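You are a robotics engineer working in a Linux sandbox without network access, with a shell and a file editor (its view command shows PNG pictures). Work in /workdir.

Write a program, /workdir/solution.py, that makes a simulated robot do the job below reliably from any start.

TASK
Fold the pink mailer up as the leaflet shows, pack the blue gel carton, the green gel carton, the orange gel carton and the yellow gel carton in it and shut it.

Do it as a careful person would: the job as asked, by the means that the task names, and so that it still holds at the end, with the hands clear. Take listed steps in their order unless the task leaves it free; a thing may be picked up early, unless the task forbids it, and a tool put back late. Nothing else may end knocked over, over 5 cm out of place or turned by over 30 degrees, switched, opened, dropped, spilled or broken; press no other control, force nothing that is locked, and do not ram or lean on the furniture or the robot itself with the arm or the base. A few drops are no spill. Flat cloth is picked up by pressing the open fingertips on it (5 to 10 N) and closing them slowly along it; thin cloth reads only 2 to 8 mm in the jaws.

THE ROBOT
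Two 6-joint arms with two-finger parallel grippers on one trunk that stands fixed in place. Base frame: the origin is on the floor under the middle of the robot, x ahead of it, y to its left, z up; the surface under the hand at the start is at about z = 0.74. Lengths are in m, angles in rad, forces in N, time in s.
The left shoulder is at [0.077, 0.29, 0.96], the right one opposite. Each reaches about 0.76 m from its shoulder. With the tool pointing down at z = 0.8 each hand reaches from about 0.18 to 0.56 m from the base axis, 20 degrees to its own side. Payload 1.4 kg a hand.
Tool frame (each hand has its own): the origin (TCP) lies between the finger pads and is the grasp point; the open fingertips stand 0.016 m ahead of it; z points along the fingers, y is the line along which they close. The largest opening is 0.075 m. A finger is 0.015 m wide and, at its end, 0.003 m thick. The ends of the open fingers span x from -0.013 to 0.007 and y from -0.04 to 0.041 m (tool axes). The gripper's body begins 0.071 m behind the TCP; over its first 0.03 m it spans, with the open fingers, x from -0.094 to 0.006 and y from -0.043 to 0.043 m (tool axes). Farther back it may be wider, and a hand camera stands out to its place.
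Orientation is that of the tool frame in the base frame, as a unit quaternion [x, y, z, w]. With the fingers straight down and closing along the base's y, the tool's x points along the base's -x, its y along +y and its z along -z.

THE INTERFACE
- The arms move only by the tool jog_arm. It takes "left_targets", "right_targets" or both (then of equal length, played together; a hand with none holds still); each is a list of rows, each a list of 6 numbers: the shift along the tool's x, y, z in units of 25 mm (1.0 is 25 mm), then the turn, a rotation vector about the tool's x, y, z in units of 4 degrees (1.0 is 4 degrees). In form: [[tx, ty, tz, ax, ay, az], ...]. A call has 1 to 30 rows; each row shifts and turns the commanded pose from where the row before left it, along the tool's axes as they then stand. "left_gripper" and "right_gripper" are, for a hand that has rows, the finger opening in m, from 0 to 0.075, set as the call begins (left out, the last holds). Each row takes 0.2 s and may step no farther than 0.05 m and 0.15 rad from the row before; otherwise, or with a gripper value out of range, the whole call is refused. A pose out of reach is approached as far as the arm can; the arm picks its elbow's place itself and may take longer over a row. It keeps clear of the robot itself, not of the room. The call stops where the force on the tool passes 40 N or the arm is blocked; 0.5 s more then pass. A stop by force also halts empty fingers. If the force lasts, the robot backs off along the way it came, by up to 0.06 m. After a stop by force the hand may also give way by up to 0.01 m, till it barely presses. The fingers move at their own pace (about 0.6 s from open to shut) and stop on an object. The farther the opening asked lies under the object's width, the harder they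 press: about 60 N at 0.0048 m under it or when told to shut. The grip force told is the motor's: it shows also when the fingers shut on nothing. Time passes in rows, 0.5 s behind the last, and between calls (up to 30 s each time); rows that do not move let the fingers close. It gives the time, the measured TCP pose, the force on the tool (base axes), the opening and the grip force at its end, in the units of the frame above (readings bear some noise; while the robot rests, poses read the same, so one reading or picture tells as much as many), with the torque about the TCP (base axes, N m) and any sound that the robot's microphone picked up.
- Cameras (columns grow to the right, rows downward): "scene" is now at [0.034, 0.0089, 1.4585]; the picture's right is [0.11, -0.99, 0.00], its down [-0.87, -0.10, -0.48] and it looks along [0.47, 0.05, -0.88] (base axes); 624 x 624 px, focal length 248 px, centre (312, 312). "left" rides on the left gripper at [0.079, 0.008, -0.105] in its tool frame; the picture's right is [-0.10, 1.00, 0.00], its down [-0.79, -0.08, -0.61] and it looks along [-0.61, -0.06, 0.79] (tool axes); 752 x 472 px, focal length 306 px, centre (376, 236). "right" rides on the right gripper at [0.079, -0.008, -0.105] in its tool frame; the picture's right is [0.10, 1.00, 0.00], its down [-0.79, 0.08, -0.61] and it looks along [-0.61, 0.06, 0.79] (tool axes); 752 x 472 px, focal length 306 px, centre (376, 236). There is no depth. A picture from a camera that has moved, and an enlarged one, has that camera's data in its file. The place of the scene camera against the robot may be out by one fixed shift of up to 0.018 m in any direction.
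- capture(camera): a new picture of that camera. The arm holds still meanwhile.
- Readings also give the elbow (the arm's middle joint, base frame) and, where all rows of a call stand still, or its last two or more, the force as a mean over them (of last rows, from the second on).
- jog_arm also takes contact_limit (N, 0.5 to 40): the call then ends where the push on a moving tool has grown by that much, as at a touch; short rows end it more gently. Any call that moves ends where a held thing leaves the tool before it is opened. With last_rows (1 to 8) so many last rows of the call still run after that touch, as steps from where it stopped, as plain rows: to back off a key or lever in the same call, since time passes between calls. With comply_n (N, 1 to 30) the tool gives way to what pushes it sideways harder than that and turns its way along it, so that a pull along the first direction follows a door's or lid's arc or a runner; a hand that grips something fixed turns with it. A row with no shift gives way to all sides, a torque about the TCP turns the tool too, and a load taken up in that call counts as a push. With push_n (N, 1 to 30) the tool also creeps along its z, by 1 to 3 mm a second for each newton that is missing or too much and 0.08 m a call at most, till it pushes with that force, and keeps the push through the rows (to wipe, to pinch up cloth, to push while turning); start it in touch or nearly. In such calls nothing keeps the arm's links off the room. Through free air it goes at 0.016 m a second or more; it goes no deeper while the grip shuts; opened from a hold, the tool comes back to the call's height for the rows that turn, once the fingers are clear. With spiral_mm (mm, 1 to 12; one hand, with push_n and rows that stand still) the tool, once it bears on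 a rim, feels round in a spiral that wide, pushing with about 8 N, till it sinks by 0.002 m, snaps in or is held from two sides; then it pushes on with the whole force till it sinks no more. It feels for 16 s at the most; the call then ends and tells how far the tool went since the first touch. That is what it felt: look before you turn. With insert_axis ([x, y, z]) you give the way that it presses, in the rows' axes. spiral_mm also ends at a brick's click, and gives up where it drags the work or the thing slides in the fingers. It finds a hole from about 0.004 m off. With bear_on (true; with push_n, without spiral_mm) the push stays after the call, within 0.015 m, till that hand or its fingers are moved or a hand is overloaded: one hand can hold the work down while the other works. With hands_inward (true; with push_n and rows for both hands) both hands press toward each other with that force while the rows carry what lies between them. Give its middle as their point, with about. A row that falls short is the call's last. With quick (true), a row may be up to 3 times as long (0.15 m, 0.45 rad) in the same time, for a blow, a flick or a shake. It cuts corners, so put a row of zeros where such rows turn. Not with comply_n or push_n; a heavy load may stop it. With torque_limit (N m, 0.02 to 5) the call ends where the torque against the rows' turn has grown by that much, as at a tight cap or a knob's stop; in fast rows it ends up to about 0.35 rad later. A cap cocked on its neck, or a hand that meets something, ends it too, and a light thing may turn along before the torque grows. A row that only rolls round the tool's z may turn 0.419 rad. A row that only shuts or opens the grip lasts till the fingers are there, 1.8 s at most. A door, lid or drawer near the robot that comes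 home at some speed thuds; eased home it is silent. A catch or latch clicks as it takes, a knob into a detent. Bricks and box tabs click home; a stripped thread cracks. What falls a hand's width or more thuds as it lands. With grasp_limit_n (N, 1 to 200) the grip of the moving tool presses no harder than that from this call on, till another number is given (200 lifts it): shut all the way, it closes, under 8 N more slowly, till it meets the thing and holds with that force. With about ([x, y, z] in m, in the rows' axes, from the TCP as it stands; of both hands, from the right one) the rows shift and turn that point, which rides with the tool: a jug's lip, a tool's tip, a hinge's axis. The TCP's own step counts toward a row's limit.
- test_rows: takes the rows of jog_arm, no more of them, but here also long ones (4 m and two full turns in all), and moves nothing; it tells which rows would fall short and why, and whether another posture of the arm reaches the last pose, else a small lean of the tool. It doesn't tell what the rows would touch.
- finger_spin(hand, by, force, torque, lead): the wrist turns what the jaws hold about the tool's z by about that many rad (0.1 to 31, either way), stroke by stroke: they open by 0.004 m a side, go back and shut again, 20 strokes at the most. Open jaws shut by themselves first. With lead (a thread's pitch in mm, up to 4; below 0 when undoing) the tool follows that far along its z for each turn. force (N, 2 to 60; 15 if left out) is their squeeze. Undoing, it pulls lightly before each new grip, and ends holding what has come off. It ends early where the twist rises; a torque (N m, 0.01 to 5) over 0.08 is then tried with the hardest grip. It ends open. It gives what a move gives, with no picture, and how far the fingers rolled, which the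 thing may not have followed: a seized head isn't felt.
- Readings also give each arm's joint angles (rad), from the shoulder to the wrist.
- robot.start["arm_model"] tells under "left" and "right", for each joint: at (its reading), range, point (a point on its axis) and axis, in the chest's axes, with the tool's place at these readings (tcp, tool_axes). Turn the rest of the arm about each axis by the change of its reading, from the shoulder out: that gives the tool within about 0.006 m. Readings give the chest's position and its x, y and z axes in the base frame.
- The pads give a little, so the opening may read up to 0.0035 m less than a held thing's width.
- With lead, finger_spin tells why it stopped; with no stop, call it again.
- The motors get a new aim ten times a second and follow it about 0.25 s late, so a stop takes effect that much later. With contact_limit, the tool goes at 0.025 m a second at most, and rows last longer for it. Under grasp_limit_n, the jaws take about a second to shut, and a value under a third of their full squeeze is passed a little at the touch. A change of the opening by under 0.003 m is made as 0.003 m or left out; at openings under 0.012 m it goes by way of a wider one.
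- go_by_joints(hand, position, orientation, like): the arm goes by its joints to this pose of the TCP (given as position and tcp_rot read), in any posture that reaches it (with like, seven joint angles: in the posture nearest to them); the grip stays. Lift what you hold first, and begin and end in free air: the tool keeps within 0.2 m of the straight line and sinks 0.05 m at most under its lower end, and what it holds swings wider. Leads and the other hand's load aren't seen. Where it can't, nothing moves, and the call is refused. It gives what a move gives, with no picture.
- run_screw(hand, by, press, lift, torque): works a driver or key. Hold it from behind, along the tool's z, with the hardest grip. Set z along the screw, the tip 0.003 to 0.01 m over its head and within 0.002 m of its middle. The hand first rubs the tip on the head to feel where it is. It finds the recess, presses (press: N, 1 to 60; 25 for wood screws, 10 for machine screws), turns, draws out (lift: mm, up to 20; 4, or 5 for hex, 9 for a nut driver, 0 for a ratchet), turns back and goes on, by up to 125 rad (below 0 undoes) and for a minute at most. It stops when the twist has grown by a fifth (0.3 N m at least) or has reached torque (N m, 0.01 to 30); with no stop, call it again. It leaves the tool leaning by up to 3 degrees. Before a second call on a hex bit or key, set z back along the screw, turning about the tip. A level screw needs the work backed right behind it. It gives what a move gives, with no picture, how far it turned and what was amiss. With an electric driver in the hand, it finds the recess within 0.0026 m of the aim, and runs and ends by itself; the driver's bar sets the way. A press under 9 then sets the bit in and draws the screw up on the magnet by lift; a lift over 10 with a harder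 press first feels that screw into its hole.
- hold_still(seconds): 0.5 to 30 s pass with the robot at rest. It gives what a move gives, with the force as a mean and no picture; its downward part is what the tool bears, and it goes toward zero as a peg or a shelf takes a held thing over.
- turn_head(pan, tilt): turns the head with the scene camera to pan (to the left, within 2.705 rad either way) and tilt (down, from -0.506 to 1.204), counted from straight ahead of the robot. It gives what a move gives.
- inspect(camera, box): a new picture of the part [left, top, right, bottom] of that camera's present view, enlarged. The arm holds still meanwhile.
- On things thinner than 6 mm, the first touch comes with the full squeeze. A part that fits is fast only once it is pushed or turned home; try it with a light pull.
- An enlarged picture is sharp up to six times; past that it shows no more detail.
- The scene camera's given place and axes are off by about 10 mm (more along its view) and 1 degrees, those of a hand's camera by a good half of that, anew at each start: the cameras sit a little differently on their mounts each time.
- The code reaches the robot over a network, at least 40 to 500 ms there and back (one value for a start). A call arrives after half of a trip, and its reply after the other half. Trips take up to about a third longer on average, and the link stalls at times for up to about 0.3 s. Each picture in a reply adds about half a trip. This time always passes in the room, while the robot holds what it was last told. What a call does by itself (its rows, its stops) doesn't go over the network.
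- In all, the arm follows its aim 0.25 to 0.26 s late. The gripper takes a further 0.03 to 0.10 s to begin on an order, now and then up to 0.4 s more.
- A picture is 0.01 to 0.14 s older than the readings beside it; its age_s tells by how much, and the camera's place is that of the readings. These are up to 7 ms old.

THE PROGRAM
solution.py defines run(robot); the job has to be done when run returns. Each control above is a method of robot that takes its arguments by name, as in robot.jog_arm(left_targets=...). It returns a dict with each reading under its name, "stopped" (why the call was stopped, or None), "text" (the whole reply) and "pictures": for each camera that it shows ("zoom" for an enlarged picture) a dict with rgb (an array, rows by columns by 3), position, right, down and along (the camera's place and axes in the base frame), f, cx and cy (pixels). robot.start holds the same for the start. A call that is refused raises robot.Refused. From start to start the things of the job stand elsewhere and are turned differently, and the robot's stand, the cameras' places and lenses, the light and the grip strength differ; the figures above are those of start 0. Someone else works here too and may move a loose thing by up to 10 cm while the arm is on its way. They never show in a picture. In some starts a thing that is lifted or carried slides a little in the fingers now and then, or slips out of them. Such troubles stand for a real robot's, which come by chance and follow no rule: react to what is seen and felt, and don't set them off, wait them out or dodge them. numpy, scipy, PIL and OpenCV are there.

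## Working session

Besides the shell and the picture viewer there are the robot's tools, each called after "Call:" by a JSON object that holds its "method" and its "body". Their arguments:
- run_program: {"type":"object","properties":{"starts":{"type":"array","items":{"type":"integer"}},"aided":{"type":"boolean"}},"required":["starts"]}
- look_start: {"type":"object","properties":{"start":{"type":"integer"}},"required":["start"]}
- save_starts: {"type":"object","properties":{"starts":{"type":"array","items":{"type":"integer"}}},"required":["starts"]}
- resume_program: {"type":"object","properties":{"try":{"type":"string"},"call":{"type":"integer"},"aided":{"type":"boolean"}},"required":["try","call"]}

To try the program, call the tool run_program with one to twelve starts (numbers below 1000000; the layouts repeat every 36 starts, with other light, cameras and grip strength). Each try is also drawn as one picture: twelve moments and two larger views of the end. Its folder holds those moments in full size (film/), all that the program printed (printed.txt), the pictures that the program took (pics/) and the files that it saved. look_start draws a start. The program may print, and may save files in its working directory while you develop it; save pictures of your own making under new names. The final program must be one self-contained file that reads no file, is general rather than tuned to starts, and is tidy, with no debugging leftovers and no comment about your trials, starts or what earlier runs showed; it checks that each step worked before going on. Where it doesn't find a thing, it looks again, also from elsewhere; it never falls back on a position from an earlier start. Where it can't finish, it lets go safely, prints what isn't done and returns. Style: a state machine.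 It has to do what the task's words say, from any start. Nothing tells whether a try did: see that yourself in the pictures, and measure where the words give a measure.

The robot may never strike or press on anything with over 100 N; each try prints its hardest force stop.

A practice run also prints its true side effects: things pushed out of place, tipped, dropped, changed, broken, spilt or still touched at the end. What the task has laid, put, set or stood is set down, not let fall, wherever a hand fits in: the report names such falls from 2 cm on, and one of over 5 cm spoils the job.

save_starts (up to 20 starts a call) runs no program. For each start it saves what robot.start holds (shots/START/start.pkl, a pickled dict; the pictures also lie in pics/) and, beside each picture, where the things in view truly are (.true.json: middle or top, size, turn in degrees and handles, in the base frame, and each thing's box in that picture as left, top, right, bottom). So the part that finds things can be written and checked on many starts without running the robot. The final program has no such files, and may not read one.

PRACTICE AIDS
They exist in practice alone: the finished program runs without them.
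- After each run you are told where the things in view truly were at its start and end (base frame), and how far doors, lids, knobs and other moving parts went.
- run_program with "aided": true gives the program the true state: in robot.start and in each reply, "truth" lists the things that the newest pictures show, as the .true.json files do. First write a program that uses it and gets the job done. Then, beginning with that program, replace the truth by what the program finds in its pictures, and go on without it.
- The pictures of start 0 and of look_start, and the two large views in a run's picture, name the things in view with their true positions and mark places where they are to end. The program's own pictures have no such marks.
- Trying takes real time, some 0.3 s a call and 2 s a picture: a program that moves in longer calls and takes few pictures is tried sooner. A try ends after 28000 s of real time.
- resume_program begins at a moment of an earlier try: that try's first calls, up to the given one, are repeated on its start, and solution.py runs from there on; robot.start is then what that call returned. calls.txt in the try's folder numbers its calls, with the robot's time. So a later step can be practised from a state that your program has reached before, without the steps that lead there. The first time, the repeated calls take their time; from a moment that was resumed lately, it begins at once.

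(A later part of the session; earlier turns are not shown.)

Call:
{"method": "run_program", "body": {"starts": [126,132,137,111,114,120,130,136,138,140,141]}}

```text
start 126: the program ran to its end; ended at 2321 s after 1129 calls; force stops 0; side effects: none; picture: runs/083_start126/film.png
truly, at the start (base frame, m): pink mailer middle [0.342, 0.192, 0.741], turned -39.0 degrees; blue gel carton middle [0.715, -0.143, 0.766], turned 12.0 degrees; pink mailer inside top [0.345, 0.195, 0.743], turned -39.0 degrees; green gel carton middle [0.704, -0.074, 0.766], turned 7.0 degrees; orange gel carton middle [0.693, -0.005, 0.766], turned 10.0 degrees; yellow gel carton middle [0.681, 0.065, 0.766], turned 6.0 degrees; pink mailer back wall middle [0.405, 0.268, 0.741], turned to -0.0 degrees (shut 90.0, open 0.0); pink mailer front wall middle [0.28, 0.116, 0.741], turned to 0.0 degrees (shut 90.0, open 0.0); pink mailer left outer wall middle [0.234, 0.281, 0.741], turned to 0.0 degrees (shut 90.0, open 0.0); pink mailer left back ear middle [0.3, 0.352, 0.741], turned to 0.0 degrees (shut 90.0, open 0.0); pink mailer left wall top middle [0.207, 0.303, 0.741], turned to 0.0 degrees (shut 90.0, open 0.0); pink mailer left front ear middle [0.177, 0.203, 0.741], turned to -0.0 degrees (shut 90.0, open 0.0); pink mailer right outer wall middle [0.45, 0.103, 0.741], turned to 0.0 degrees (shut 90.0, open 0.0); pink mailer right front ear middle [0.385, 0.031, 0.741], turned to -0.0 degrees (shut 90.0, open 0.0); pink mailer right back ear middle [0.508, 0.181, 0.741], turned to 0.0 degrees (shut 90.0, open 0.0); pink mailer lid middle [0.466, 0.342, 0.741], turned to 0.0 degrees (shut 90.0, open 0.0)
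truly, at the end (base frame, m): pink mailer middle [0.369, 0.073, 0.741], turned -85.0 degrees; orange gel carton middle [0.363, 0.093, 0.761], turned 5.0 degrees; yellow gel carton middle [0.367, 0.047, 0.761], turned 6.0 degrees; teal face towel middle [0.181, 0.632, 0.762], its own corners [[0.196, 0.749, 0.745], [0.204, 0.615, 0.743], [0.249, 0.655, 0.753], [0.032, 0.642, 0.743]], 24% lying open; pink mailer left front ear middle [0.323, 0.175, 0.772], turned to 89.6 degrees (shut 90.0, open 0.0); pink mailer left wall top middle [0.36, 0.178, 0.805], turned to 81.8 degrees (shut 90.0, open 0.0); pink mailer left outer wall middle [0.36, 0.181, 0.773], turned to 89.6 degrees (shut 90.0, open 0.0); pink mailer left inner wall middle [0.36, 0.174, 0.774], turned to 97.5 degrees (shut 90.0, open 0.0)
truly, parts that move: pink mailer back wall turns from 90 (shut) to 0 (open) degrees: -0 at the start, -0 to 138.5 on the way, 91.2 at the end; pink mailer front wall turns from 90 (shut) to 0 (open) degrees: 0 at the start, 0 to 138.5 on the way, 89.3 at the end; pink mailer left outer wall turns from 90 (shut) to 0 (open) degrees: 0 at the start, -0.1 to 90.4 on the way, 89.6 at the end; pink mailer left back ear turns from 90 (shut) to 0 (open) degrees: 0 at the start, -1.1 to 153.2 on the way, 89.6 at the end; pink mailer left wall top turns from 90 (shut) to 0 (open) degrees: 0 at the start, -0.7 to 98.9 on the way, 81.8 at the end; pink mailer left front ear turns from 90 (shut) to 0 (open) degrees: -0 at the start, -5.7 to 150.7 on the way, 89.6 at the end; pink mailer right outer wall turns from 90 (shut) to 0 (open) degrees: 0 at the start, -0.1 to 90.7 on the way, 89.6 at the end; pink mailer right front ear turns from 90 (shut) to 0 (open) degrees: -0 at the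 start, -5.7 to 148.2 on the way, 89.6 at the end
look round
calibrate
slide the mailer
slide the mailer
calibrate
pry front (middle)
  leaves front at 24
fold front (middle)
  leaves front at 82
slide the mailer
pry ear (left back ear)
  leaves left back ear at 4
pry ear (right back ear)
  leaves right back ear at 25
slide the mailer
raise back (right back ear)
  leaves right back ear at 20, back at 37
fold back (right back ear)
  leaves right back ear at 0, back at 80
pry side (right inner)
  leaves right inner at 19
slide the mailer
pry side (left inner)
  leaves left inner at 17
fold ear (right front ear)
  leaves right front ear at 89
fold ear (left front ear)
  leaves left front ear at 90
fold ear (right back ear)
  leaves right back ear at 92
fold ear (left back ear)
  leaves left back ear at 89
lift side (right)
  leaves right outer at 50, right inner at 24
curl side (right)
  leaves right outer at 43, right top at 44, right inner at 15
roll first side (right)
  leaves right outer at 90, right top at 81, right inner at 99, front at 91, back at 88
lift side (left)
  leaves left outer at 50, left inner at 22
curl side (left)
  leaves left outer at 48, left top at 45, left inner at 17
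roll side (left)
  leaves left outer at 90, left top at 81, left inner at 99, front at 91, back at 89
fold tuck (middle)
  leaves tuck at 72, lid at -19
fold wing (left wing)
  leaves left wing at 88
fold wing (right wing)
  leaves right wing at 97
pack the blue carton
pack the green carton
pack the yellow carton
fetch the orange carton
pack the orange carton
close (middle)
  leaves lid at 90, tuck at 90
Done: the mailer is folded, packed and shut.

start 132: the program ran to its end; ended at 2599 s after 1289 calls; force stops 2, the hardest at 40 N; side effects: none; picture: runs/083_start132/film.png
truly, at the start (base frame, m): pink mailer middle [0.327, 0.205, 0.741], turned -12.0 degrees; blue gel carton middle [0.685, 0.073, 0.766], turned 154.0 degrees; pink mailer inside top [0.327, 0.209, 0.743], turned -12.0 degrees; green gel carton middle [0.651, 0.012, 0.766], turned 149.0 degrees; orange gel carton middle [0.617, -0.049, 0.766], turned 152.0 degrees; yellow gel carton middle [0.583, -0.11, 0.766], turned 148.0 degrees; pink mailer front wall middle [0.306, 0.11, 0.741], turned to 0.0 degrees (shut 90.0, open 0.0); pink mailer left front ear middle [0.175, 0.138, 0.741], turned to -0.0 degrees (shut 90.0, open 0.0); pink mailer left outer wall middle [0.19, 0.234, 0.741], turned to 0.0 degrees (shut 90.0, open 0.0); pink mailer back wall middle [0.347, 0.301, 0.741], turned to -0.0 degrees (shut 90.0, open 0.0); pink mailer right front ear middle [0.439, 0.083, 0.741], turned to -0.0 degrees (shut 90.0, open 0.0); pink mailer left wall top middle [0.156, 0.241, 0.741], turned to 0.0 degrees (shut 90.0, open 0.0); pink mailer right outer wall middle [0.464, 0.176, 0.741], turned to 0.0 degrees (shut 90.0, open 0.0); pink mailer left back ear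 middle [0.215, 0.328, 0.741], turned to 0.0 degrees (shut 90.0, open 0.0); pink mailer right wall top middle [0.498, 0.169, 0.741], turned to 0.0 degrees (shut 90.0, open 0.0); pink mailer right back ear middle [0.479, 0.272, 0.741], turned to 0.0 degrees (shut 90.0, open 0.0)
truly, at the end (base frame, m): pink mailer middle [0.361, 0.089, 0.741], turned -77.0 degrees; blue gel carton middle [0.354, 0.114, 0.761], turned -168.0 degrees; teal face towel middle [0.146, 0.668, 0.762], its own corners [[0.16, 0.785, 0.745], [0.169, 0.65, 0.743], [0.214, 0.69, 0.753], [-0.003, 0.678, 0.743]], 24% lying open; pink mailer left wall top middle [0.338, 0.191, 0.805], turned to 79.9 degrees (shut 90.0, open 0.0); pink mailer left front ear middle [0.302, 0.183, 0.772], turned to 89.6 degrees (shut 90.0, open 0.0); pink mailer left outer wall middle [0.337, 0.194, 0.773], turned to 89.6 degrees (shut 90.0, open 0.0); pink mailer left inner wall middle [0.339, 0.187, 0.775], turned to 99.3 degrees (shut 90.0, open 0.0); pink mailer left lid wing middle [0.34, 0.183, 0.779], turned to 89.4 degrees (shut 90.0, open 0.0)
truly, parts that move: pink mailer front wall turns from 90 (shut) to 0 (open) degrees: 0 at the start, 0 to 138.7 on the way, 89.4 at the end; pink mailer left front ear turns from 90 (shut) to 0 (open) degrees: -0 at the start, -6 to 151.6 on the way, 89.6 at the end; pink mailer left outer wall turns from 90 (shut) to 0 (open) degrees: 0 at the start, -0.1 to 90.4 on the way, 89.6 at the end; pink mailer back wall turns from 90 (shut) to 0 (open) degrees: -0 at the start, -0 to 138.7 on the way, 91.2 at the end; pink mailer right front ear turns from 90 (shut) to 0 (open) degrees: -0 at the start, -6 to 150 on the way, 89.6 at the end; pink mailer left wall top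 turns from 90 (shut) to 0 (open) degrees: 0 at the start, 0 to 99.2 on the way, 79.9 at the end; pink mailer right outer wall turns from 90 (shut) to 0 (open) degrees: 0 at the start, 0 to 90.3 on the way, 89.6 at the end; pink mailer left back ear turns from 90 (shut) to 0 (open) degrees: 0 at the start, -20.2 to 151.6 on the way, 89.6 at the end
look round
calibrate
slide the mailer
slide the mailer
slide the mailer
slide the mailer
slide the mailer
calibrate
pry front (middle)
  leaves front at 3
pry front (middle)
  leaves front at 20
slide the mailer
slide the mailer
fold front (middle)
  leaves front at 82
pry ear (left back ear)
  leaves left back ear at 25
raise back (left back ear)
  leaves left back ear at 13, back at 37
slide the mailer
fold back (left back ear)
  leaves left back ear at -0, back at 80
pry side (left inner)
  leaves left inner at 21
slide the mailer
pry side (right inner)
  leaves right inner at 19
fold ear (right front ear)
  leaves right front ear at 89
fold ear (left front ear)
  leaves left front ear at 89
fold ear (right back ear)
  leaves right back ear at 90
fold ear (left back ear)
  leaves left back ear at 90
lift side (right)
  leaves right outer at 48, right inner at 26
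curl side (right)
  leaves right outer at 43, right top at 45, right inner at 18
roll first side (right)
Trouble in fold_sides: the arm was stopped: stopped in row 2 (left hand): the force on the tool passed its limit at 40 N (the readings are from after the stop); the commanded pose is now the measured one
seat side (right)
  leaves right outer at 90, right top at 81, right inner at 99, front at 88, back at 88
lift side (left)
  leaves left outer at 50, left inner at 24
curl side (left)
  leaves left outer at 42, left top at 46, left inner at 23
roll side (left)
Trouble in fold_sides: the arm was stopped: stopped in row 1 (right hand): the force on the tool passed its limit at 40 N (the readings are from after the stop); the commanded pose is now the measured one
seat side (left)
  leaves left outer at 90, left top at 81, left inner at 99, front at 90, back at 89
fold tuck (middle)
  leaves tuck at 72, lid at -16
fold wing (right wing)
  leaves right wing at 90
fold wing (left wing)
  leaves left wing at 89
slide the mailer
pack the yellow carton
Trouble in pack: the arm was stopped: stopped in row 3 (right hand): the held thing left the tool; the commanded pose is now the measured one
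pack the yellow carton
fetch the orange carton
pack the orange carton
pack the green carton
pack the blue carton
close (middle)
  leaves lid at 89, tuck at 90
Done: the mailer is folded, packed and shut.

start 137: the program ran to its end; ended at 2664 s after 1165 calls; force stops 0; side effects: none; picture: runs/083_start137/film.png
truly, at the start (base frame, m): pink mailer middle [0.281, 0.217, 0.741], turned -18.0 degrees; blue gel carton middle [0.682, -0.114, 0.766], turned 78.0 degrees; pink mailer inside top [0.282, 0.22, 0.743], turned -18.0 degrees; green gel carton middle [0.615, -0.096, 0.766], turned 73.0 degrees; orange gel carton middle [0.547, -0.078, 0.766], turned 76.0 degrees; yellow gel carton middle [0.479, -0.06, 0.766], turned 72.0 degrees; pink mailer front wall middle [0.251, 0.124, 0.741], turned to 0.0 degrees (shut 90.0, open 0.0); pink mailer right front ear middle [0.379, 0.083, 0.741], turned to -0.0 degrees (shut 90.0, open 0.0); pink mailer right outer wall middle [0.414, 0.173, 0.741], turned to 0.0 degrees (shut 90.0, open 0.0); pink mailer right wall top middle [0.447, 0.162, 0.741], turned to 0.0 degrees (shut 90.0, open 0.0); pink mailer back wall middle [0.312, 0.31, 0.741], turned to -0.0 degrees (shut 90.0, open 0.0); pink mailer right inner wall middle [0.48, 0.152, 0.741], turned to 0.0 degrees (shut 90.0, open 0.0); pink mailer right back ear middle [0.439, 0.267, 0.741], turned to 0.0 degrees (shut 90.0, open 0.0); pink mailer left outer wall middle [0.148, 0.26, 0.741], turned to 0.0 degrees (shut 90.0, open 0.0); pink mailer left back ear middle [0.183, 0.35, 0.741], turned to 0.0 degrees (shut 90.0, open 0.0); pink mailer lid middle [0.341, 0.401, 0.741], turned to 0.0 degrees (shut 90.0, open 0.0)
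truly, at the end (base frame, m): pink mailer middle [0.358, 0.111, 0.741], turned -94.0 degrees; blue gel carton middle [0.358, 0.134, 0.761], turned -3.0 degrees; pink mailer inside top [0.362, 0.111, 0.743], turned -94.0 degrees; green gel carton middle [0.352, 0.087, 0.761], turned -3.0 degrees; orange gel carton middle [0.359, 0.18, 0.761], turned -4.0 degrees; yellow gel carton middle [0.349, 0.038, 0.761], turned -2.0 degrees; teal face towel middle [0.146, 0.668, 0.762], its own corners [[0.16, 0.785, 0.745], [0.169, 0.65, 0.743], [0.214, 0.69, 0.753], [-0.003, 0.678, 0.743]], 24% lying open; pink mailer left front ear middle [0.328, 0.218, 0.772], turned to 89.6 degrees (shut 90.0, open 0.0); pink mailer left wall top middle [0.364, 0.216, 0.805], turned to 81.0 degrees (shut 90.0, open 0.0); pink mailer left outer wall middle [0.365, 0.219, 0.773], turned to 89.6 degrees (shut 90.0, open 0.0); pink mailer left inner wall middle [0.364, 0.212, 0.775], turned to 98.2 degrees (shut 90.0, open 0.0); pink mailer left lid wing middle [0.364, 0.208, 0.779], turned to 89.8 degrees (shut 90.0, open 0.0); pink mailer left back ear middle [0.401, 0.214, 0.771], turned to 89.6 degrees (shut 90.0, open 0.0)
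truly, parts that move: pink mailer front wall turns from 90 (shut) to 0 (open) degrees: 0 at the start, 0 to 139 on the way, 89.4 at the end; pink mailer right front ear turns from 90 (shut) to 0 (open) degrees: -0 at the start, -6.5 to 149.3 on the way, 89.6 at the end; pink mailer right outer wall turns from 90 (shut) to 0 (open) degrees: 0 at the start, -0.1 to 91.5 on the way, 89.6 at the end; pink mailer right wall top turns from 90 (shut) to 0 (open) degrees: 0 at the start, -0.5 to 98.4 on the way, 80.3 at the end; pink mailer back wall turns from 90 (shut) to 0 (open) degrees: -0 at the start, -0 to 138 on the way, 91.2 at the end; pink mailer right inner wall turns from 90 (shut) to 0 (open) degrees: 0 at the start, 0 to 112.1 on the way, 99 at the end; pink mailer right back ear turns from 90 (shut) to 0 (open) degrees: 0 at the start, -1.2 to 154 on the way, 89.6 at the end; pink mailer left outer wall turns from 90 (shut) to 0 (open) degrees: 0 at the start, -0.1 to 90.4 on the way, 89.6 at the end
look round
calibrate
slide the mailer
slide the mailer
calibrate
pry front (middle)
  leaves front at 23
fold front (middle)
  leaves front at 82
pry ear (left back ear)
  leaves left back ear at 25
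slide the mailer
raise back (left back ear)
  leaves left back ear at 23, back at 39
slide the mailer
fold back (left back ear)
  leaves left back ear at 4, back at 79
pry side (left inner)
  leaves left inner at 17
slide the mailer
pry side (right inner)
  leaves right inner at 18
fold ear (right front ear)
  leaves right front ear at 90
fold ear (left front ear)
  leaves left front ear at 88
fold ear (left back ear)
  leaves left back ear at 89
fold ear (right back ear)
  leaves right back ear at 91
lift side (right)
  leaves right outer at 52, right inner at 22
curl side (right)
  leaves right outer at 41, right top at 45, right inner at 15
slide the mailer
roll first side (right)
  leaves right outer at 90, right top at 81, right inner at 99, front at 91, back at 88
lift side (left)
  leaves left outer at 50, left inner at 22
curl side (left)
  leaves left outer at 43, left top at 45, left inner at 17
roll side (left)
  leaves left outer at 90, left top at 81, left inner at 99, front at 91, back at 89
fold tuck (middle)
  leaves tuck at 72, lid at -19
fold wing (right wing)
  leaves right wing at 92
fold wing (left wing)
  leaves left wing at 90
pack the yellow carton
pack the orange carton
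pack the green carton
fetch the blue carton
pack the blue carton
close (middle)
  leaves lid at 87, tuck at 90
Done: the mailer is folded, packed and shut.

start 111: the program ran to its end; ended at 2026 s after 998 calls; force stops 0; side effects: none; picture: runs/083_start111/film.png
truly, at the start (base frame, m): pink mailer middle [0.39, 0.106, 0.741], turned -77.0 degrees; blue gel carton middle [0.635, -0.099, 0.766], turned -144.0 degrees; pink mailer inside top [0.394, 0.107, 0.743], turned -77.0 degrees; green gel carton middle [0.674, -0.157, 0.766], turned -149.0 degrees; orange gel carton middle [0.712, -0.215, 0.766], turned -146.0 degrees; yellow gel carton middle [0.751, -0.274, 0.766], turned -150.0 degrees; pink mailer right inner wall middle [0.437, -0.098, 0.741], turned to 0.0 degrees (shut 90.0, open 0.0); pink mailer right front ear middle [0.326, -0.048, 0.741], turned to -0.0 degrees (shut 90.0, open 0.0); pink mailer right wall top middle [0.43, -0.064, 0.741], turned to 0.0 degrees (shut 90.0, open 0.0); pink mailer right outer wall middle [0.422, -0.03, 0.741], turned to 0.0 degrees (shut 90.0, open 0.0); pink mailer front wall middle [0.294, 0.083, 0.741], turned to 0.0 degrees (shut 90.0, open 0.0); pink mailer left front ear middle [0.265, 0.215, 0.741], turned to -0.0 degrees (shut 90.0, open 0.0); pink mailer right back ear middle [0.515, -0.003, 0.741], turned to 0.0 degrees (shut 90.0, open 0.0); pink mailer left outer wall middle [0.358, 0.242, 0.741], turned to 0.0 degrees (shut 90.0, open 0.0); pink mailer left wall top middle [0.35, 0.276, 0.741], turned to 0.0 degrees (shut 90.0, open 0.0); pink mailer back wall middle [0.485, 0.128, 0.741], turned to -0.0 degrees (shut 90.0, open 0.0)
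truly, at the end (base frame, m): pink mailer middle [0.387, 0.049, 0.741], turned -91.0 degrees; blue gel carton middle [0.385, -0.024, 0.761], turned -179.0 degrees; green gel carton middle [0.381, 0.118, 0.761], turned 179.0 degrees; orange gel carton middle [0.382, 0.021, 0.761], turned -180.0 degrees; yellow gel carton middle [0.387, 0.07, 0.761], turned -179.0 degrees; teal face towel middle [0.287, 0.597, 0.762], its own corners [[0.302, 0.714, 0.745], [0.31, 0.58, 0.743], [0.355, 0.619, 0.753], [0.138, 0.607, 0.743]], 24% lying open; pink mailer left front ear middle [0.352, 0.154, 0.772], turned to 89.6 degrees (shut 90.0, open 0.0)
truly, parts that move: pink mailer right inner wall turns from 90 (shut) to 0 (open) degrees: 0 at the start, 0 to 98.5 on the way, 98.3 at the end; pink mailer right front ear turns from 90 (shut) to 0 (open) degrees: -0 at the start, -5.6 to 148.9 on the way, 89.6 at the end; pink mailer right wall top turns from 90 (shut) to 0 (open) degrees: 0 at the start, -0.1 to 98.2 on the way, 81 at the end; pink mailer right outer wall turns from 90 (shut) to 0 (open) degrees: 0 at the start, -0.2 to 90.5 on the way, 89.6 at the end; pink mailer front wall turns from 90 (shut) to 0 (open) degrees: 0 at the start, 0 to 138.4 on the way, 89.4 at the end; pink mailer left front ear turns from 90 (shut) to 0 (open) degrees: -0 at the start, -5.6 to 151 on the way, 89.6 at the end; pink mailer right back ear turns from 90 (shut) to 0 (open) degrees: 0 at the start, -1.3 to 150.6 on the way, 89.6 at the end; pink mailer left outer wall turns from 90 (shut) to 0 (open) degrees: 0 at the start, -1.2 to 90.4 on the way, 89.6 at the end
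look round
calibrate
calibrate
pry front (middle)
  leaves front at 18
slide the mailer
fold front (middle)
  leaves front at 81
pry ear (left back ear)
  leaves left back ear at 24
raise back (left back ear)
  leaves left back ear at 20, back at 40
fold back (left back ear)
  leaves left back ear at 0, back at 79
pry side (right inner)
  leaves right inner at 18
slide the mailer
pry side (left inner)
  leaves left inner at 17
fold ear (right front ear)
  leaves right front ear at 90
fold ear (left front ear)
  leaves left front ear at 90
fold ear (right back ear)
  leaves right back ear at 90
fold ear (left back ear)
  leaves left back ear at 92
lift side (right)
  leaves right outer at 50, right inner at 24
curl side (right)
  leaves right outer at 44, right top at 45, right inner at 17
roll first side (right)
  leaves right outer at 90, right top at 81, right inner at 99, front at 88, back at 90
lift side (left)
  leaves left outer at 49, left inner at 24
curl side (left)
  leaves left outer at 41, left top at 46, left inner at 18
roll side (left)
  leaves left outer at 90, left top at 81, left inner at 99, front at 89, back at 90
fold tuck (middle)
  leaves tuck at 72, lid at -19
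fold wing (right wing)
  leaves right wing at 89
fold wing (left wing)
  leaves left wing at 91
pack the blue carton
pack the green carton
pack the orange carton
pack the yellow carton
close (middle)
  leaves lid at 87, tuck at 90
Done: the mailer is folded, packed and shut.

start 114: the program ran to its end; ended at 2503 s after 1276 calls; force stops 1, the hardest at 40 N; side effects: none; picture: runs/083_start114/film.png
truly, at the start (base frame, m): pink mailer middle [0.337, 0.169, 0.741], turned -77.0 degrees; blue gel carton middle [0.553, -0.033, 0.766], turned -164.0 degrees; pink mailer inside top [0.341, 0.17, 0.743], turned -77.0 degrees; green gel carton middle [0.568, -0.101, 0.766], turned -169.0 degrees; orange gel carton middle [0.583, -0.17, 0.766], turned -166.0 degrees; yellow gel carton middle [0.599, -0.238, 0.766], turned -170.0 degrees; pink mailer front wall middle [0.242, 0.147, 0.741], turned to 0.0 degrees (shut 90.0, open 0.0); pink mailer right outer wall middle [0.369, 0.033, 0.741], turned to 0.0 degrees (shut 90.0, open 0.0); pink mailer back wall middle [0.433, 0.191, 0.741], turned to -0.0 degrees (shut 90.0, open 0.0); pink mailer right front ear middle [0.273, 0.016, 0.741], turned to -0.0 degrees (shut 90.0, open 0.0); pink mailer left outer wall middle [0.305, 0.305, 0.741], turned to 0.0 degrees (shut 90.0, open 0.0); pink mailer left front ear middle [0.212, 0.278, 0.741], turned to -0.0 degrees (shut 90.0, open 0.0); pink mailer right wall top middle [0.377, -0.001, 0.741], turned to 0.0 degrees (shut 90.0, open 0.0); pink mailer right back ear middle [0.462, 0.06, 0.741], turned to 0.0 degrees (shut 90.0, open 0.0); pink mailer left wall top middle [0.297, 0.339, 0.741], turned to 0.0 degrees (shut 90.0, open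 0.0); pink mailer left back ear middle [0.401, 0.322, 0.741], turned to 0.0 degrees (shut 90.0, open 0.0)
truly, at the end (base frame, m): pink mailer middle [0.384, 0.077, 0.741], turned -82.0 degrees; pink mailer inside top [0.388, 0.077, 0.743], turned -82.0 degrees; teal face towel middle [0.181, 0.632, 0.762], its own corners [[0.196, 0.749, 0.745], [0.204, 0.615, 0.743], [0.249, 0.655, 0.753], [0.032, 0.642, 0.743]], 24% lying open; pink mailer left wall top middle [0.368, 0.181, 0.805], turned to 80.3 degrees (shut 90.0, open 0.0); pink mailer left front ear middle [0.332, 0.175, 0.772], turned to 89.6 degrees (shut 90.0, open 0.0); pink mailer left outer wall middle [0.368, 0.184, 0.773], turned to 89.6 degrees (shut 90.0, open 0.0); pink mailer left inner wall middle [0.369, 0.177, 0.775], turned to 99.0 degrees (shut 90.0, open 0.0); pink mailer left lid wing middle [0.37, 0.172, 0.779], turned to 92.4 degrees (shut 90.0, open 0.0); pink mailer left back ear middle [0.404, 0.186, 0.771], turned to 89.6 degrees (shut 90.0, open 0.0)
truly, parts that move: pink mailer front wall turns from 90 (shut) to 0 (open) degrees: 0 at the start, 0 to 138.9 on the way, 89.3 at the end; pink mailer right outer wall turns from 90 (shut) to 0 (open) degrees: 0 at the start, -0.1 to 90.4 on the way, 89.6 at the end; pink mailer back wall turns from 90 (shut) to 0 (open) degrees: -0 at the start, -0.1 to 138.3 on the way, 91.2 at the end; pink mailer right front ear turns from 90 (shut) to 0 (open) degrees: -0 at the start, -6.3 to 143.4 on the way, 89.6 at the end; pink mailer left outer wall turns from 90 (shut) to 0 (open) degrees: 0 at the start, -0.2 to 90.4 on the way, 89.6 at the end; pink mailer left front ear turns from 90 (shut) to 0 (open) degrees: -0 at the start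, -6.3 to 150.4 on the way, 89.6 at the end; pink mailer right wall top turns from 90 (shut) to 0 (open) degrees: 0 at the start, -1 to 98.6 on the way, 80.4 at the end; pink mailer right back ear turns from 90 (shut) to 0 (open) degrees: 0 at the start, -1.2 to 149.1 on the way, 89.6 at the end
look round
calibrate
slide the mailer
slide the mailer
slide the mailer
slide the mailer
calibrate
pry front (middle)
  leaves front at 17
fold front (middle)
  leaves front at 83
slide the mailer
pry ear (left back ear)
  leaves left back ear at 24
slide the mailer
raise back (left back ear)
Trouble in fold_walls: the fingers missed the card
pry ear (left back ear)
  leaves left back ear at 31
raise back (left back ear)
  leaves left back ear at 32, back at 34
fold back (left back ear)
  leaves left back ear at -4, back at 79
pry side (right inner)
  leaves right inner at 15
slide the mailer
pry side (left inner)
  leaves left inner at 14
fold ear (right front ear)
  leaves right front ear at 85
fold ear (left front ear)
  leaves left front ear at 90
fold ear (right back ear)
Trouble in fold_sides: the panel does not give way
fold ear (right back ear)
  leaves right back ear at 89
fold ear (left back ear)
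  leaves left back ear at 93
lift side (right)
  leaves right outer at 47, right inner at 26
curl side (right)
  leaves right outer at 44, right top at 39, right inner at 17
roll first side (right)
  leaves right outer at 90, right top at 81, right inner at 99, front at 87, back at 91
lift side (left)
  leaves left outer at 50, left inner at 22
curl side (left)
  leaves left outer at 40, left top at 46, left inner at 20
roll side (left)
Trouble in fold_sides: the arm was stopped: stopped in row 1 (right hand): the force on the tool passed its limit at 40 N (the readings are from after the stop); the commanded pose is now the measured one
roll side (left)
  leaves left outer at 90, left top at 81, left inner at 99, front at 89, back at 90
fold tuck (middle)
  leaves tuck at 70, lid at -18
fold wing (right wing)
  leaves right wing at 89
fold wing (left wing)
  leaves left wing at 93
pack the yellow carton
pack the orange carton
slide the mailer
pack the green carton
pack the blue carton
close (middle)
  leaves lid at 91, tuck at 90
Done: the mailer is folded, packed and shut.

start 120: the program ran to its end; ended at 2395 s after 1118 calls; force stops 0; side effects: none; picture: runs/083_start120/film.png
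truly, at the start (base frame, m): pink mailer middle [0.347, 0.083, 0.741], turned -59.0 degrees; blue gel carton middle [0.571, -0.142, 0.766], turned -30.0 degrees; pink mailer inside top [0.35, 0.085, 0.743], turned -59.0 degrees; green gel carton middle [0.609, -0.083, 0.766], turned -35.0 degrees; orange gel carton middle [0.648, -0.025, 0.766], turned -32.0 degrees; yellow gel carton middle [0.686, 0.034, 0.766], turned -36.0 degrees; pink mailer left back ear middle [0.361, 0.248, 0.741], turned to 0.0 degrees (shut 90.0, open 0.0); pink mailer left outer wall middle [0.275, 0.204, 0.741], turned to 0.0 degrees (shut 90.0, open 0.0); pink mailer back wall middle [0.431, 0.133, 0.741], turned to -0.0 degrees (shut 90.0, open 0.0); pink mailer left wall top middle [0.258, 0.234, 0.741], turned to 0.0 degrees (shut 90.0, open 0.0); pink mailer left inner wall middle [0.24, 0.263, 0.741], turned to 0.0 degrees (shut 90.0, open 0.0); pink mailer left lid wing middle [0.454, 0.286, 0.741], turned to 0.0 degrees (shut 90.0, open 0.0); pink mailer left front ear middle [0.195, 0.15, 0.741], turned to -0.0 degrees (shut 90.0, open 0.0); pink mailer lid middle [0.514, 0.182, 0.741], turned to 0.0 degrees (shut 90.0, open 0.0); pink mailer front wall middle [0.262, 0.033, 0.741], turned to 0.0 degrees (shut 90.0, open 0.0); pink mailer right back ear middle [0.498, 0.016, 0.741], turned to 0.0 degrees (shut 90.0, open 0.0)
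truly, at the end (base frame, m): pink mailer middle [0.365, 0.067, 0.741], turned -79.0 degrees; blue gel carton middle [0.376, -0.004, 0.761], turned 12.0 degrees; orange gel carton middle [0.367, 0.047, 0.761], turned 9.0 degrees; yellow gel carton middle [0.359, 0.093, 0.761], turned 10.0 degrees; teal face towel middle [0.217, 0.597, 0.762], its own corners [[0.231, 0.714, 0.745], [0.24, 0.58, 0.743], [0.285, 0.619, 0.753], [0.067, 0.607, 0.743]], 24% lying open; pink mailer left wall top middle [0.346, 0.17, 0.805], turned to 81.3 degrees (shut 90.0, open 0.0); pink mailer left front ear middle [0.31, 0.163, 0.772], turned to 89.6 degrees (shut 90.0, open 0.0); pink mailer left outer wall middle [0.345, 0.174, 0.773], turned to 89.6 degrees (shut 90.0, open 0.0); pink mailer left inner wall middle [0.347, 0.167, 0.775], turned to 98.0 degrees (shut 90.0, open 0.0); pink mailer left lid wing middle [0.348, 0.162, 0.779], turned to 90.3 degrees (shut 90.0, open 0.0)
truly, parts that move: pink mailer left back ear turns from 90 (shut) to 0 (open) degrees: 0 at the start, -19.4 to 151.8 on the way, 89.6 at the end; pink mailer left outer wall turns from 90 (shut) to 0 (open) degrees: 0 at the start, -0.1 to 90.4 on the way, 89.6 at the end; pink mailer back wall turns from 90 (shut) to 0 (open) degrees: -0 at the start, -0 to 139.1 on the way, 91.2 at the end; pink mailer left wall top turns from 90 (shut) to 0 (open) degrees: 0 at the start, -1 to 99.2 on the way, 81.3 at the end; pink mailer left inner wall turns from 90 (shut) to 0 (open) degrees: 0 at the start, -0.1 to 98.1 on the way, 98 at the end; pink mailer left lid wing turns from 90 (shut) to 0 (open) degrees: 0 at the start, 0 to 151.8 on the way, 90.3 at the end; pink mailer left front ear turns from 90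 (shut) to 0 (open) degrees: -0 at the start, -5.4 to 152.8 on the way, 89.6 at the end; pink mailer lid turns from 90 (shut) to 0 (open) degrees: 0 at the start, -29.9 to 91.5 on the way, 91.5 at the end
look round
calibrate
slide the mailer
calibrate
pry front (middle)
  leaves front at 18
fold front (middle)
  leaves front at 82
slide the mailer
pry ear (left back ear)
  leaves left back ear at 24
slide the mailer
raise back (left back ear)
  leaves left back ear at 20, back at 38
fold back (left back ear)
  leaves left back ear at -3, back at 80
pry side (right inner)
  leaves right inner at 19
slide the mailer
pry side (left inner)
  leaves left inner at 16
fold ear (right front ear)
  leaves right front ear at 89
fold ear (left front ear)
  leaves left front ear at 90
fold ear (right back ear)
  leaves right back ear at 90
fold ear (left back ear)
  leaves left back ear at 91
lift side (right)
  leaves right outer at 50, right inner at 25
curl side (right)
  leaves right outer at 42, right top at 45, right inner at 16
roll first side (right)
  leaves right outer at 90, right top at 81, right inner at 99, front at 87, back at 89
lift side (left)
  leaves left outer at 50, left inner at 22
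curl side (left)
  leaves left outer at 42, left top at 46, left inner at 19
roll side (left)
  leaves left outer at 90, left top at 81, left inner at 99, front at 89, back at 90
fold tuck (middle)
  leaves tuck at 71, lid at -17
fold wing (right wing)
  leaves right wing at 108
fold wing (left wing)
  leaves left wing at 90
slide the mailer
pack the blue carton
fetch the green carton
pack the green carton
pack the orange carton
fetch the yellow carton
pack the yellow carton
close (middle)
  leaves lid at 88, tuck at 90
Done: the mailer is folded, packed and shut.

start 130: the program ran to its end; ended at 2152 s after 1121 calls; force stops 0; side effects: none; picture: runs/083_start130/film.png
truly, at the start (base frame, m): pink mailer middle [0.347, 0.098, 0.741], turned -69.0 degrees; blue gel carton middle [0.672, 0.002, 0.766], turned -148.0 degrees; pink mailer inside top [0.35, 0.099, 0.743], turned -69.0 degrees; green gel carton middle [0.706, -0.059, 0.766], turned -153.0 degrees; orange gel carton middle [0.739, -0.121, 0.766], turned -150.0 degrees; yellow gel carton middle [0.773, -0.182, 0.766], turned -154.0 degrees; pink mailer front wall middle [0.255, 0.063, 0.741], turned to 0.0 degrees (shut 90.0, open 0.0); pink mailer left front ear middle [0.208, 0.19, 0.741], turned to -0.0 degrees (shut 90.0, open 0.0); pink mailer left outer wall middle [0.297, 0.229, 0.741], turned to 0.0 degrees (shut 90.0, open 0.0); pink mailer left wall top middle [0.284, 0.261, 0.741], turned to 0.0 degrees (shut 90.0, open 0.0); pink mailer right front ear middle [0.304, -0.062, 0.741], turned to -0.0 degrees (shut 90.0, open 0.0); pink mailer back wall middle [0.438, 0.133, 0.741], turned to -0.0 degrees (shut 90.0, open 0.0); pink mailer right outer wall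 middle [0.397, -0.033, 0.741], turned to 0.0 degrees (shut 90.0, open 0.0); pink mailer left inner wall middle [0.272, 0.294, 0.741], turned to 0.0 degrees (shut 90.0, open 0.0); pink mailer left back ear middle [0.389, 0.258, 0.741], turned to 0.0 degrees (shut 90.0, open 0.0); pink mailer right wall top middle [0.409, -0.065, 0.741], turned to 0.0 degrees (shut 90.0, open 0.0)
truly, at the end (base frame, m): pink mailer middle [0.365, 0.055, 0.741], turned -86.0 degrees; blue gel carton middle [0.365, -0.017, 0.761], turned -172.0 degrees; green gel carton middle [0.356, 0.121, 0.761], turned -176.0 degrees; teal face towel middle [0.217, 0.597, 0.762], its own corners [[0.231, 0.714, 0.745], [0.24, 0.58, 0.743], [0.285, 0.619, 0.753], [0.067, 0.607, 0.743]], 24% lying open; pink mailer left wall top middle [0.357, 0.16, 0.805], turned to 82.2 degrees (shut 90.0, open 0.0); pink mailer left front ear middle [0.32, 0.157, 0.772], turned to 89.6 degrees (shut 90.0, open 0.0); pink mailer left outer wall middle [0.357, 0.163, 0.773], turned to 89.6 degrees (shut 90.0, open 0.0); pink mailer left inner wall middle [0.358, 0.156, 0.774], turned to 97.1 degrees (shut 90.0, open 0.0); pink mailer left lid wing middle [0.358, 0.151, 0.779], turned to 91.8 degrees (shut 90.0, open 0.0)
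truly, parts that move: pink mailer front wall turns from 90 (shut) to 0 (open) degrees: 0 at the start, 0 to 138.4 on the way, 89.4 at the end; pink mailer left front ear turns from 90 (shut) to 0 (open) degrees: -0 at the start, -5.4 to 150.2 on the way, 89.6 at the end; pink mailer left outer wall turns from 90 (shut) to 0 (open) degrees: 0 at the start, -1.4 to 90.4 on the way, 89.6 at the end; pink mailer left wall top turns from 90 (shut) to 0 (open) degrees: 0 at the start, -0.4 to 98.2 on the way, 82.2 at the end; pink mailer right front ear turns from 90 (shut) to 0 (open) degrees: -0 at the start, -5.4 to 150 on the way, 89.6 at the end; pink mailer back wall turns from 90 (shut) to 0 (open) degrees: -0 at the start, -0.1 to 138.3 on the way, 91.2 at the end; pink mailer right outer wall turns from 90 (shut) to 0 (open) degrees: 0 at the start, -0.1 to 90.2 on the way, 89.6 at the end; pink mailer left inner wall turns from 90 (shut) to 0 (open) degrees: 0 at the start, -0.3 to 97.2 on the way, 97.1 at the end
look round
calibrate
slide the mailer
calibrate
pry front (middle)
  leaves front at 18
fold front (middle)
  leaves front at 82
pry ear (left back ear)
  leaves left back ear at 24
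raise back (left back ear)
  leaves left back ear at 19, back at 34
fold back (left back ear)
  leaves left back ear at -3, back at 79
pry side (right inner)
  leaves right inner at 19
slide the mailer
pry side (left inner)
  leaves left inner at 19
fold ear (right front ear)
  leaves right front ear at 89
fold ear (left front ear)
  leaves left front ear at 89
fold ear (right back ear)
  leaves right back ear at 89
fold ear (left back ear)
  leaves left back ear at 91
lift side (right)
  leaves right outer at 53, right inner at 19
curl side (right)
  leaves right outer at 46, right top at 45, right inner at 16
roll first side (right)
  leaves right outer at 90, right top at 81, right inner at 99, front at 87, back at 88
lift side (left)
  leaves left outer at 51, left inner at 22
curl side (left)
  leaves left outer at 45, left top at 45, left inner at 17
roll side (left)
  leaves left outer at 90, left top at 81, left inner at 99, front at 89, back at 90
fold tuck (middle)
  leaves tuck at 73, lid at -19
fold wing (right wing)
  leaves right wing at 90
fold wing (left wing)
  leaves left wing at 93
fetch the blue carton
Trouble in pack: the carton is not in the fingers
fetch the blue carton
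pack the blue carton
fetch the green carton
pack the green carton
fetch the orange carton
pack the orange carton
fetch the yellow carton
pack the yellow carton
close (middle)
  leaves lid at 89, tuck at 90
Done: the mailer is folded, packed and shut.

start 136: the program ran to its end; ended at 2238 s after 1049 calls; force stops 0; side effects: none; picture: runs/083_start136/film.png
truly, at the start (base frame, m): pink mailer middle [0.33, 0.154, 0.741], turned -71.0 degrees; blue gel carton middle [0.558, -0.111, 0.766], turned -134.0 degrees; pink mailer inside top [0.334, 0.155, 0.743], turned -71.0 degrees; green gel carton middle [0.606, -0.162, 0.766], turned -139.0 degrees; orange gel carton middle [0.654, -0.213, 0.766], turned -136.0 degrees; yellow gel carton middle [0.702, -0.264, 0.766], turned -140.0 degrees; pink mailer front wall middle [0.238, 0.121, 0.741], turned to 0.0 degrees (shut 90.0, open 0.0); pink mailer back wall middle [0.422, 0.186, 0.741], turned to -0.0 degrees (shut 90.0, open 0.0); pink mailer right outer wall middle [0.376, 0.022, 0.741], turned to 0.0 degrees (shut 90.0, open 0.0); pink mailer right front ear middle [0.283, -0.006, 0.741], turned to -0.0 degrees (shut 90.0, open 0.0); pink mailer left outer wall middle [0.283, 0.286, 0.741], turned to 0.0 degrees (shut 90.0, open 0.0); pink mailer left front ear middle [0.194, 0.249, 0.741], turned to -0.0 degrees (shut 90.0, open 0.0); pink mailer right wall top middle [0.388, -0.011, 0.741], turned to 0.0 degrees (shut 90.0, open 0.0); pink mailer right back ear middle [0.466, 0.059, 0.741], turned to 0.0 degrees (shut 90.0, open 0.0); pink mailer left wall top middle [0.272, 0.319, 0.741], turned to 0.0 degrees (shut 90.0, open 0.0); pink mailer left back ear middle [0.376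, 0.313, 0.741], turned to 0.0 degrees (shut 90.0, open 0.0)
truly, at the end (base frame, m): pink mailer middle [0.375, 0.073, 0.741], turned -86.0 degrees; blue gel carton middle [0.374, -0.001, 0.761], turned -175.0 degrees; pink mailer inside top [0.379, 0.073, 0.743], turned -86.0 degrees; green gel carton middle [0.363, 0.142, 0.761], turned -174.0 degrees; orange gel carton middle [0.373, 0.042, 0.761], turned -175.0 degrees; yellow gel carton middle [0.377, 0.091, 0.761], turned -175.0 degrees; teal face towel middle [0.252, 0.632, 0.762], its own corners [[0.266, 0.749, 0.745], [0.275, 0.615, 0.743], [0.32, 0.655, 0.753], [0.103, 0.642, 0.743]], 24% lying open; pink mailer left front ear middle [0.331, 0.176, 0.772], turned to 89.6 degrees (shut 90.0, open 0.0); pink mailer left wall top middle [0.368, 0.178, 0.805], turned to 80.2 degrees (shut 90.0, open 0.0); pink mailer left outer wall middle [0.368, 0.181, 0.773], turned to 89.6 degrees (shut 90.0, open 0.0); pink mailer left inner wall middle [0.368, 0.174, 0.775], turned to 99.1 degrees (shut 90.0, open 0.0); pink mailer left lid wing middle [0.369, 0.17, 0.779], turned to 89.1 degrees (shut 90.0, open 0.0)
truly, parts that move: pink mailer front wall turns from 90 (shut) to 0 (open) degrees: 0 at the start, 0 to 139.1 on the way, 89.5 at the end; pink mailer back wall turns from 90 (shut) to 0 (open) degrees: -0 at the start, -0.1 to 138.3 on the way, 90.5 at the end; pink mailer right outer wall turns from 90 (shut) to 0 (open) degrees: 0 at the start, -0.1 to 90.4 on the way, 89.6 at the end; pink mailer right front ear turns from 90 (shut) to 0 (open) degrees: -0 at the start, -6.6 to 147.9 on the way, 89.6 at the end; pink mailer left outer wall turns from 90 (shut) to 0 (open) degrees: 0 at the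 start, -1.5 to 90.4 on the way, 89.6 at the end; pink mailer left front ear turns from 90 (shut) to 0 (open) degrees: -0 at the start, -6.6 to 152.5 on the way, 89.6 at the end; pink mailer right wall top turns from 90 (shut) to 0 (open) degrees: 0 at the start, 0 to 98.9 on the way, 80.3 at the end; pink mailer right back ear turns from 90 (shut) to 0 (open) degrees: 0 at the start, -1.3 to 151.9 on the way, 89.6 at the end
look round
calibrate
slide the mailer
slide the mailer
calibrate
pry front (middle)
  leaves front at 23
fold front (middle)
  leaves front at 82
pry ear (left back ear)
  leaves left back ear at 25
raise back (left back ear)
  leaves left back ear at 20, back at 35
fold back (left back ear)
  leaves left back ear at -3, back at 80
pry side (right inner)
  leaves right inner at 17
slide the mailer
pry side (left inner)
  leaves left inner at 20
fold ear (right front ear)
  leaves right front ear at 89
fold ear (left front ear)
  leaves left front ear at 90
fold ear (left back ear)
  leaves left back ear at 90
fold ear (right back ear)
  leaves right back ear at 91
lift side (right)
  leaves right outer at 49, right inner at 26
curl side (right)
  leaves right outer at 42, right top at 45, right inner at 15
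roll first side (right)
  leaves right outer at 90, right top at 81, right inner at 99, front at 88, back at 89
lift side (left)
  leaves left outer at 49, left inner at 24
curl side (left)
  leaves left outer at 48, left top at 45, left inner at 17
roll side (left)
  leaves left outer at 90, left top at 81, left inner at 99, front at 89, back at 90
fold tuck (middle)
  leaves tuck at 71, lid at -17
fold wing (right wing)
  leaves right wing at 90
fold wing (left wing)
  leaves left wing at 83
pack the blue carton
pack the green carton
pack the orange carton
pack the yellow carton
close (middle)
  leaves lid at 89, tuck at 90
Done: the mailer is folded, packed and shut.

start 138: the program ran to its end; ended at 3008 s after 1277 calls; force stops 0; side effects: none; picture: runs/083_start138/film.png
truly, at the start (base frame, m): pink mailer middle [0.259, 0.226, 0.741], turned -45.0 degrees; blue gel carton middle [0.622, -0.083, 0.766], turned 94.0 degrees; pink mailer inside top [0.262, 0.229, 0.743], turned -45.0 degrees; green gel carton middle [0.552, -0.085, 0.766], turned 89.0 degrees; orange gel carton middle [0.482, -0.086, 0.766], turned 92.0 degrees; yellow gel carton middle [0.412, -0.088, 0.766], turned 88.0 degrees; pink mailer right outer wall middle [0.358, 0.127, 0.741], turned to 0.0 degrees (shut 90.0, open 0.0); pink mailer right wall top middle [0.383, 0.102, 0.741], turned to 0.0 degrees (shut 90.0, open 0.0); pink mailer right back ear middle [0.423, 0.199, 0.741], turned to 0.0 degrees (shut 90.0, open 0.0); pink mailer right inner wall middle [0.407, 0.078, 0.741], turned to 0.0 degrees (shut 90.0, open 0.0); pink mailer right front ear middle [0.286, 0.062, 0.741], turned to -0.0 degrees (shut 90.0, open 0.0); pink mailer back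 wall middle [0.329, 0.295, 0.741], turned to -0.0 degrees (shut 90.0, open 0.0); pink mailer front wall middle [0.19, 0.157, 0.741], turned to 0.0 degrees (shut 90.0, open 0.0); pink mailer right lid wing middle [0.483, 0.279, 0.741], turned to 0.0 degrees (shut 90.0, open 0.0); pink mailer lid middle [0.397, 0.363, 0.741], turned to 0.0 degrees (shut 90.0, open 0.0); pink mailer left outer wall middle [0.16, 0.325, 0.741], turned to 0.0 degrees (shut 90.0, open 0.0)
truly, at the end (base frame, m): pink mailer middle [0.363, 0.117, 0.741], turned -93.0 degrees; blue gel carton middle [0.362, 0.136, 0.761], turned -3.0 degrees; green gel carton middle [0.355, 0.09, 0.761], turned -2.0 degrees; teal face towel middle [0.11, 0.703, 0.762], its own corners [[0.125, 0.82, 0.745], [0.134, 0.686, 0.743], [0.179, 0.725, 0.753], [-0.039, 0.713, 0.743]], 24% lying open; pink mailer left front ear middle [0.331, 0.224, 0.772], turned to 89.6 degrees (shut 90.0, open 0.0); pink mailer left wall top middle [0.368, 0.222, 0.805], turned to 80.2 degrees (shut 90.0, open 0.0); pink mailer left outer wall middle [0.368, 0.226, 0.773], turned to 89.6 degrees (shut 90.0, open 0.0); pink mailer left inner wall middle [0.368, 0.219, 0.775], turned to 99.0 degrees (shut 90.0, open 0.0); pink mailer left lid wing middle [0.368, 0.214, 0.779], turned to 90.1 degrees (shut 90.0, open 0.0)
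truly, parts that move: pink mailer right outer wall turns from 90 (shut) to 0 (open) degrees: 0 at the start, -0.2 to 90.1 on the way, 89.6 at the end; pink mailer right wall top turns from 90 (shut) to 0 (open) degrees: 0 at the start, -0.1 to 87.2 on the way, 80.5 at the end; pink mailer right back ear turns from 90 (shut) to 0 (open) degrees: 0 at the start, -19.2 to 148.6 on the way, 89.6 at the end; pink mailer right inner wall turns from 90 (shut) to 0 (open) degrees: 0 at the start, 0 to 111.1 on the way, 98.8 at the end; pink mailer right front ear turns from 90 (shut) to 0 (open) degrees: -0 at the start, -6.2 to 146.9 on the way, 89.6 at the end; pink mailer back wall turns from 90 (shut) to 0 (open) degrees: -0 at the start, -0.1 to 138.3 on the way, 90.6 at the end; pink mailer front wall turns from 90 (shut) to 0 (open) degrees: 0 at the start, 0 to 138.8 on the way, 89.4 at the end; pink mailer right lid wing turns from 90 (shut) to 0 (open) degrees: 0 at the start, 0 to 149.3 on the way, 89.1 at the end
look round
calibrate
slide the mailer
slide the mailer
slide the mailer
calibrate
pry front (middle)
  leaves front at 23
fold front (middle)
  leaves front at 81
slide the mailer
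pry ear (right back ear)
  leaves right back ear at 26
raise back (right back ear)
  leaves right back ear at 22, back at 37
fold back (right back ear)
  leaves right back ear at 4, back at 79
pry side (left inner)
  leaves left inner at 21
slide the mailer
pry side (right inner)
  leaves right inner at 20
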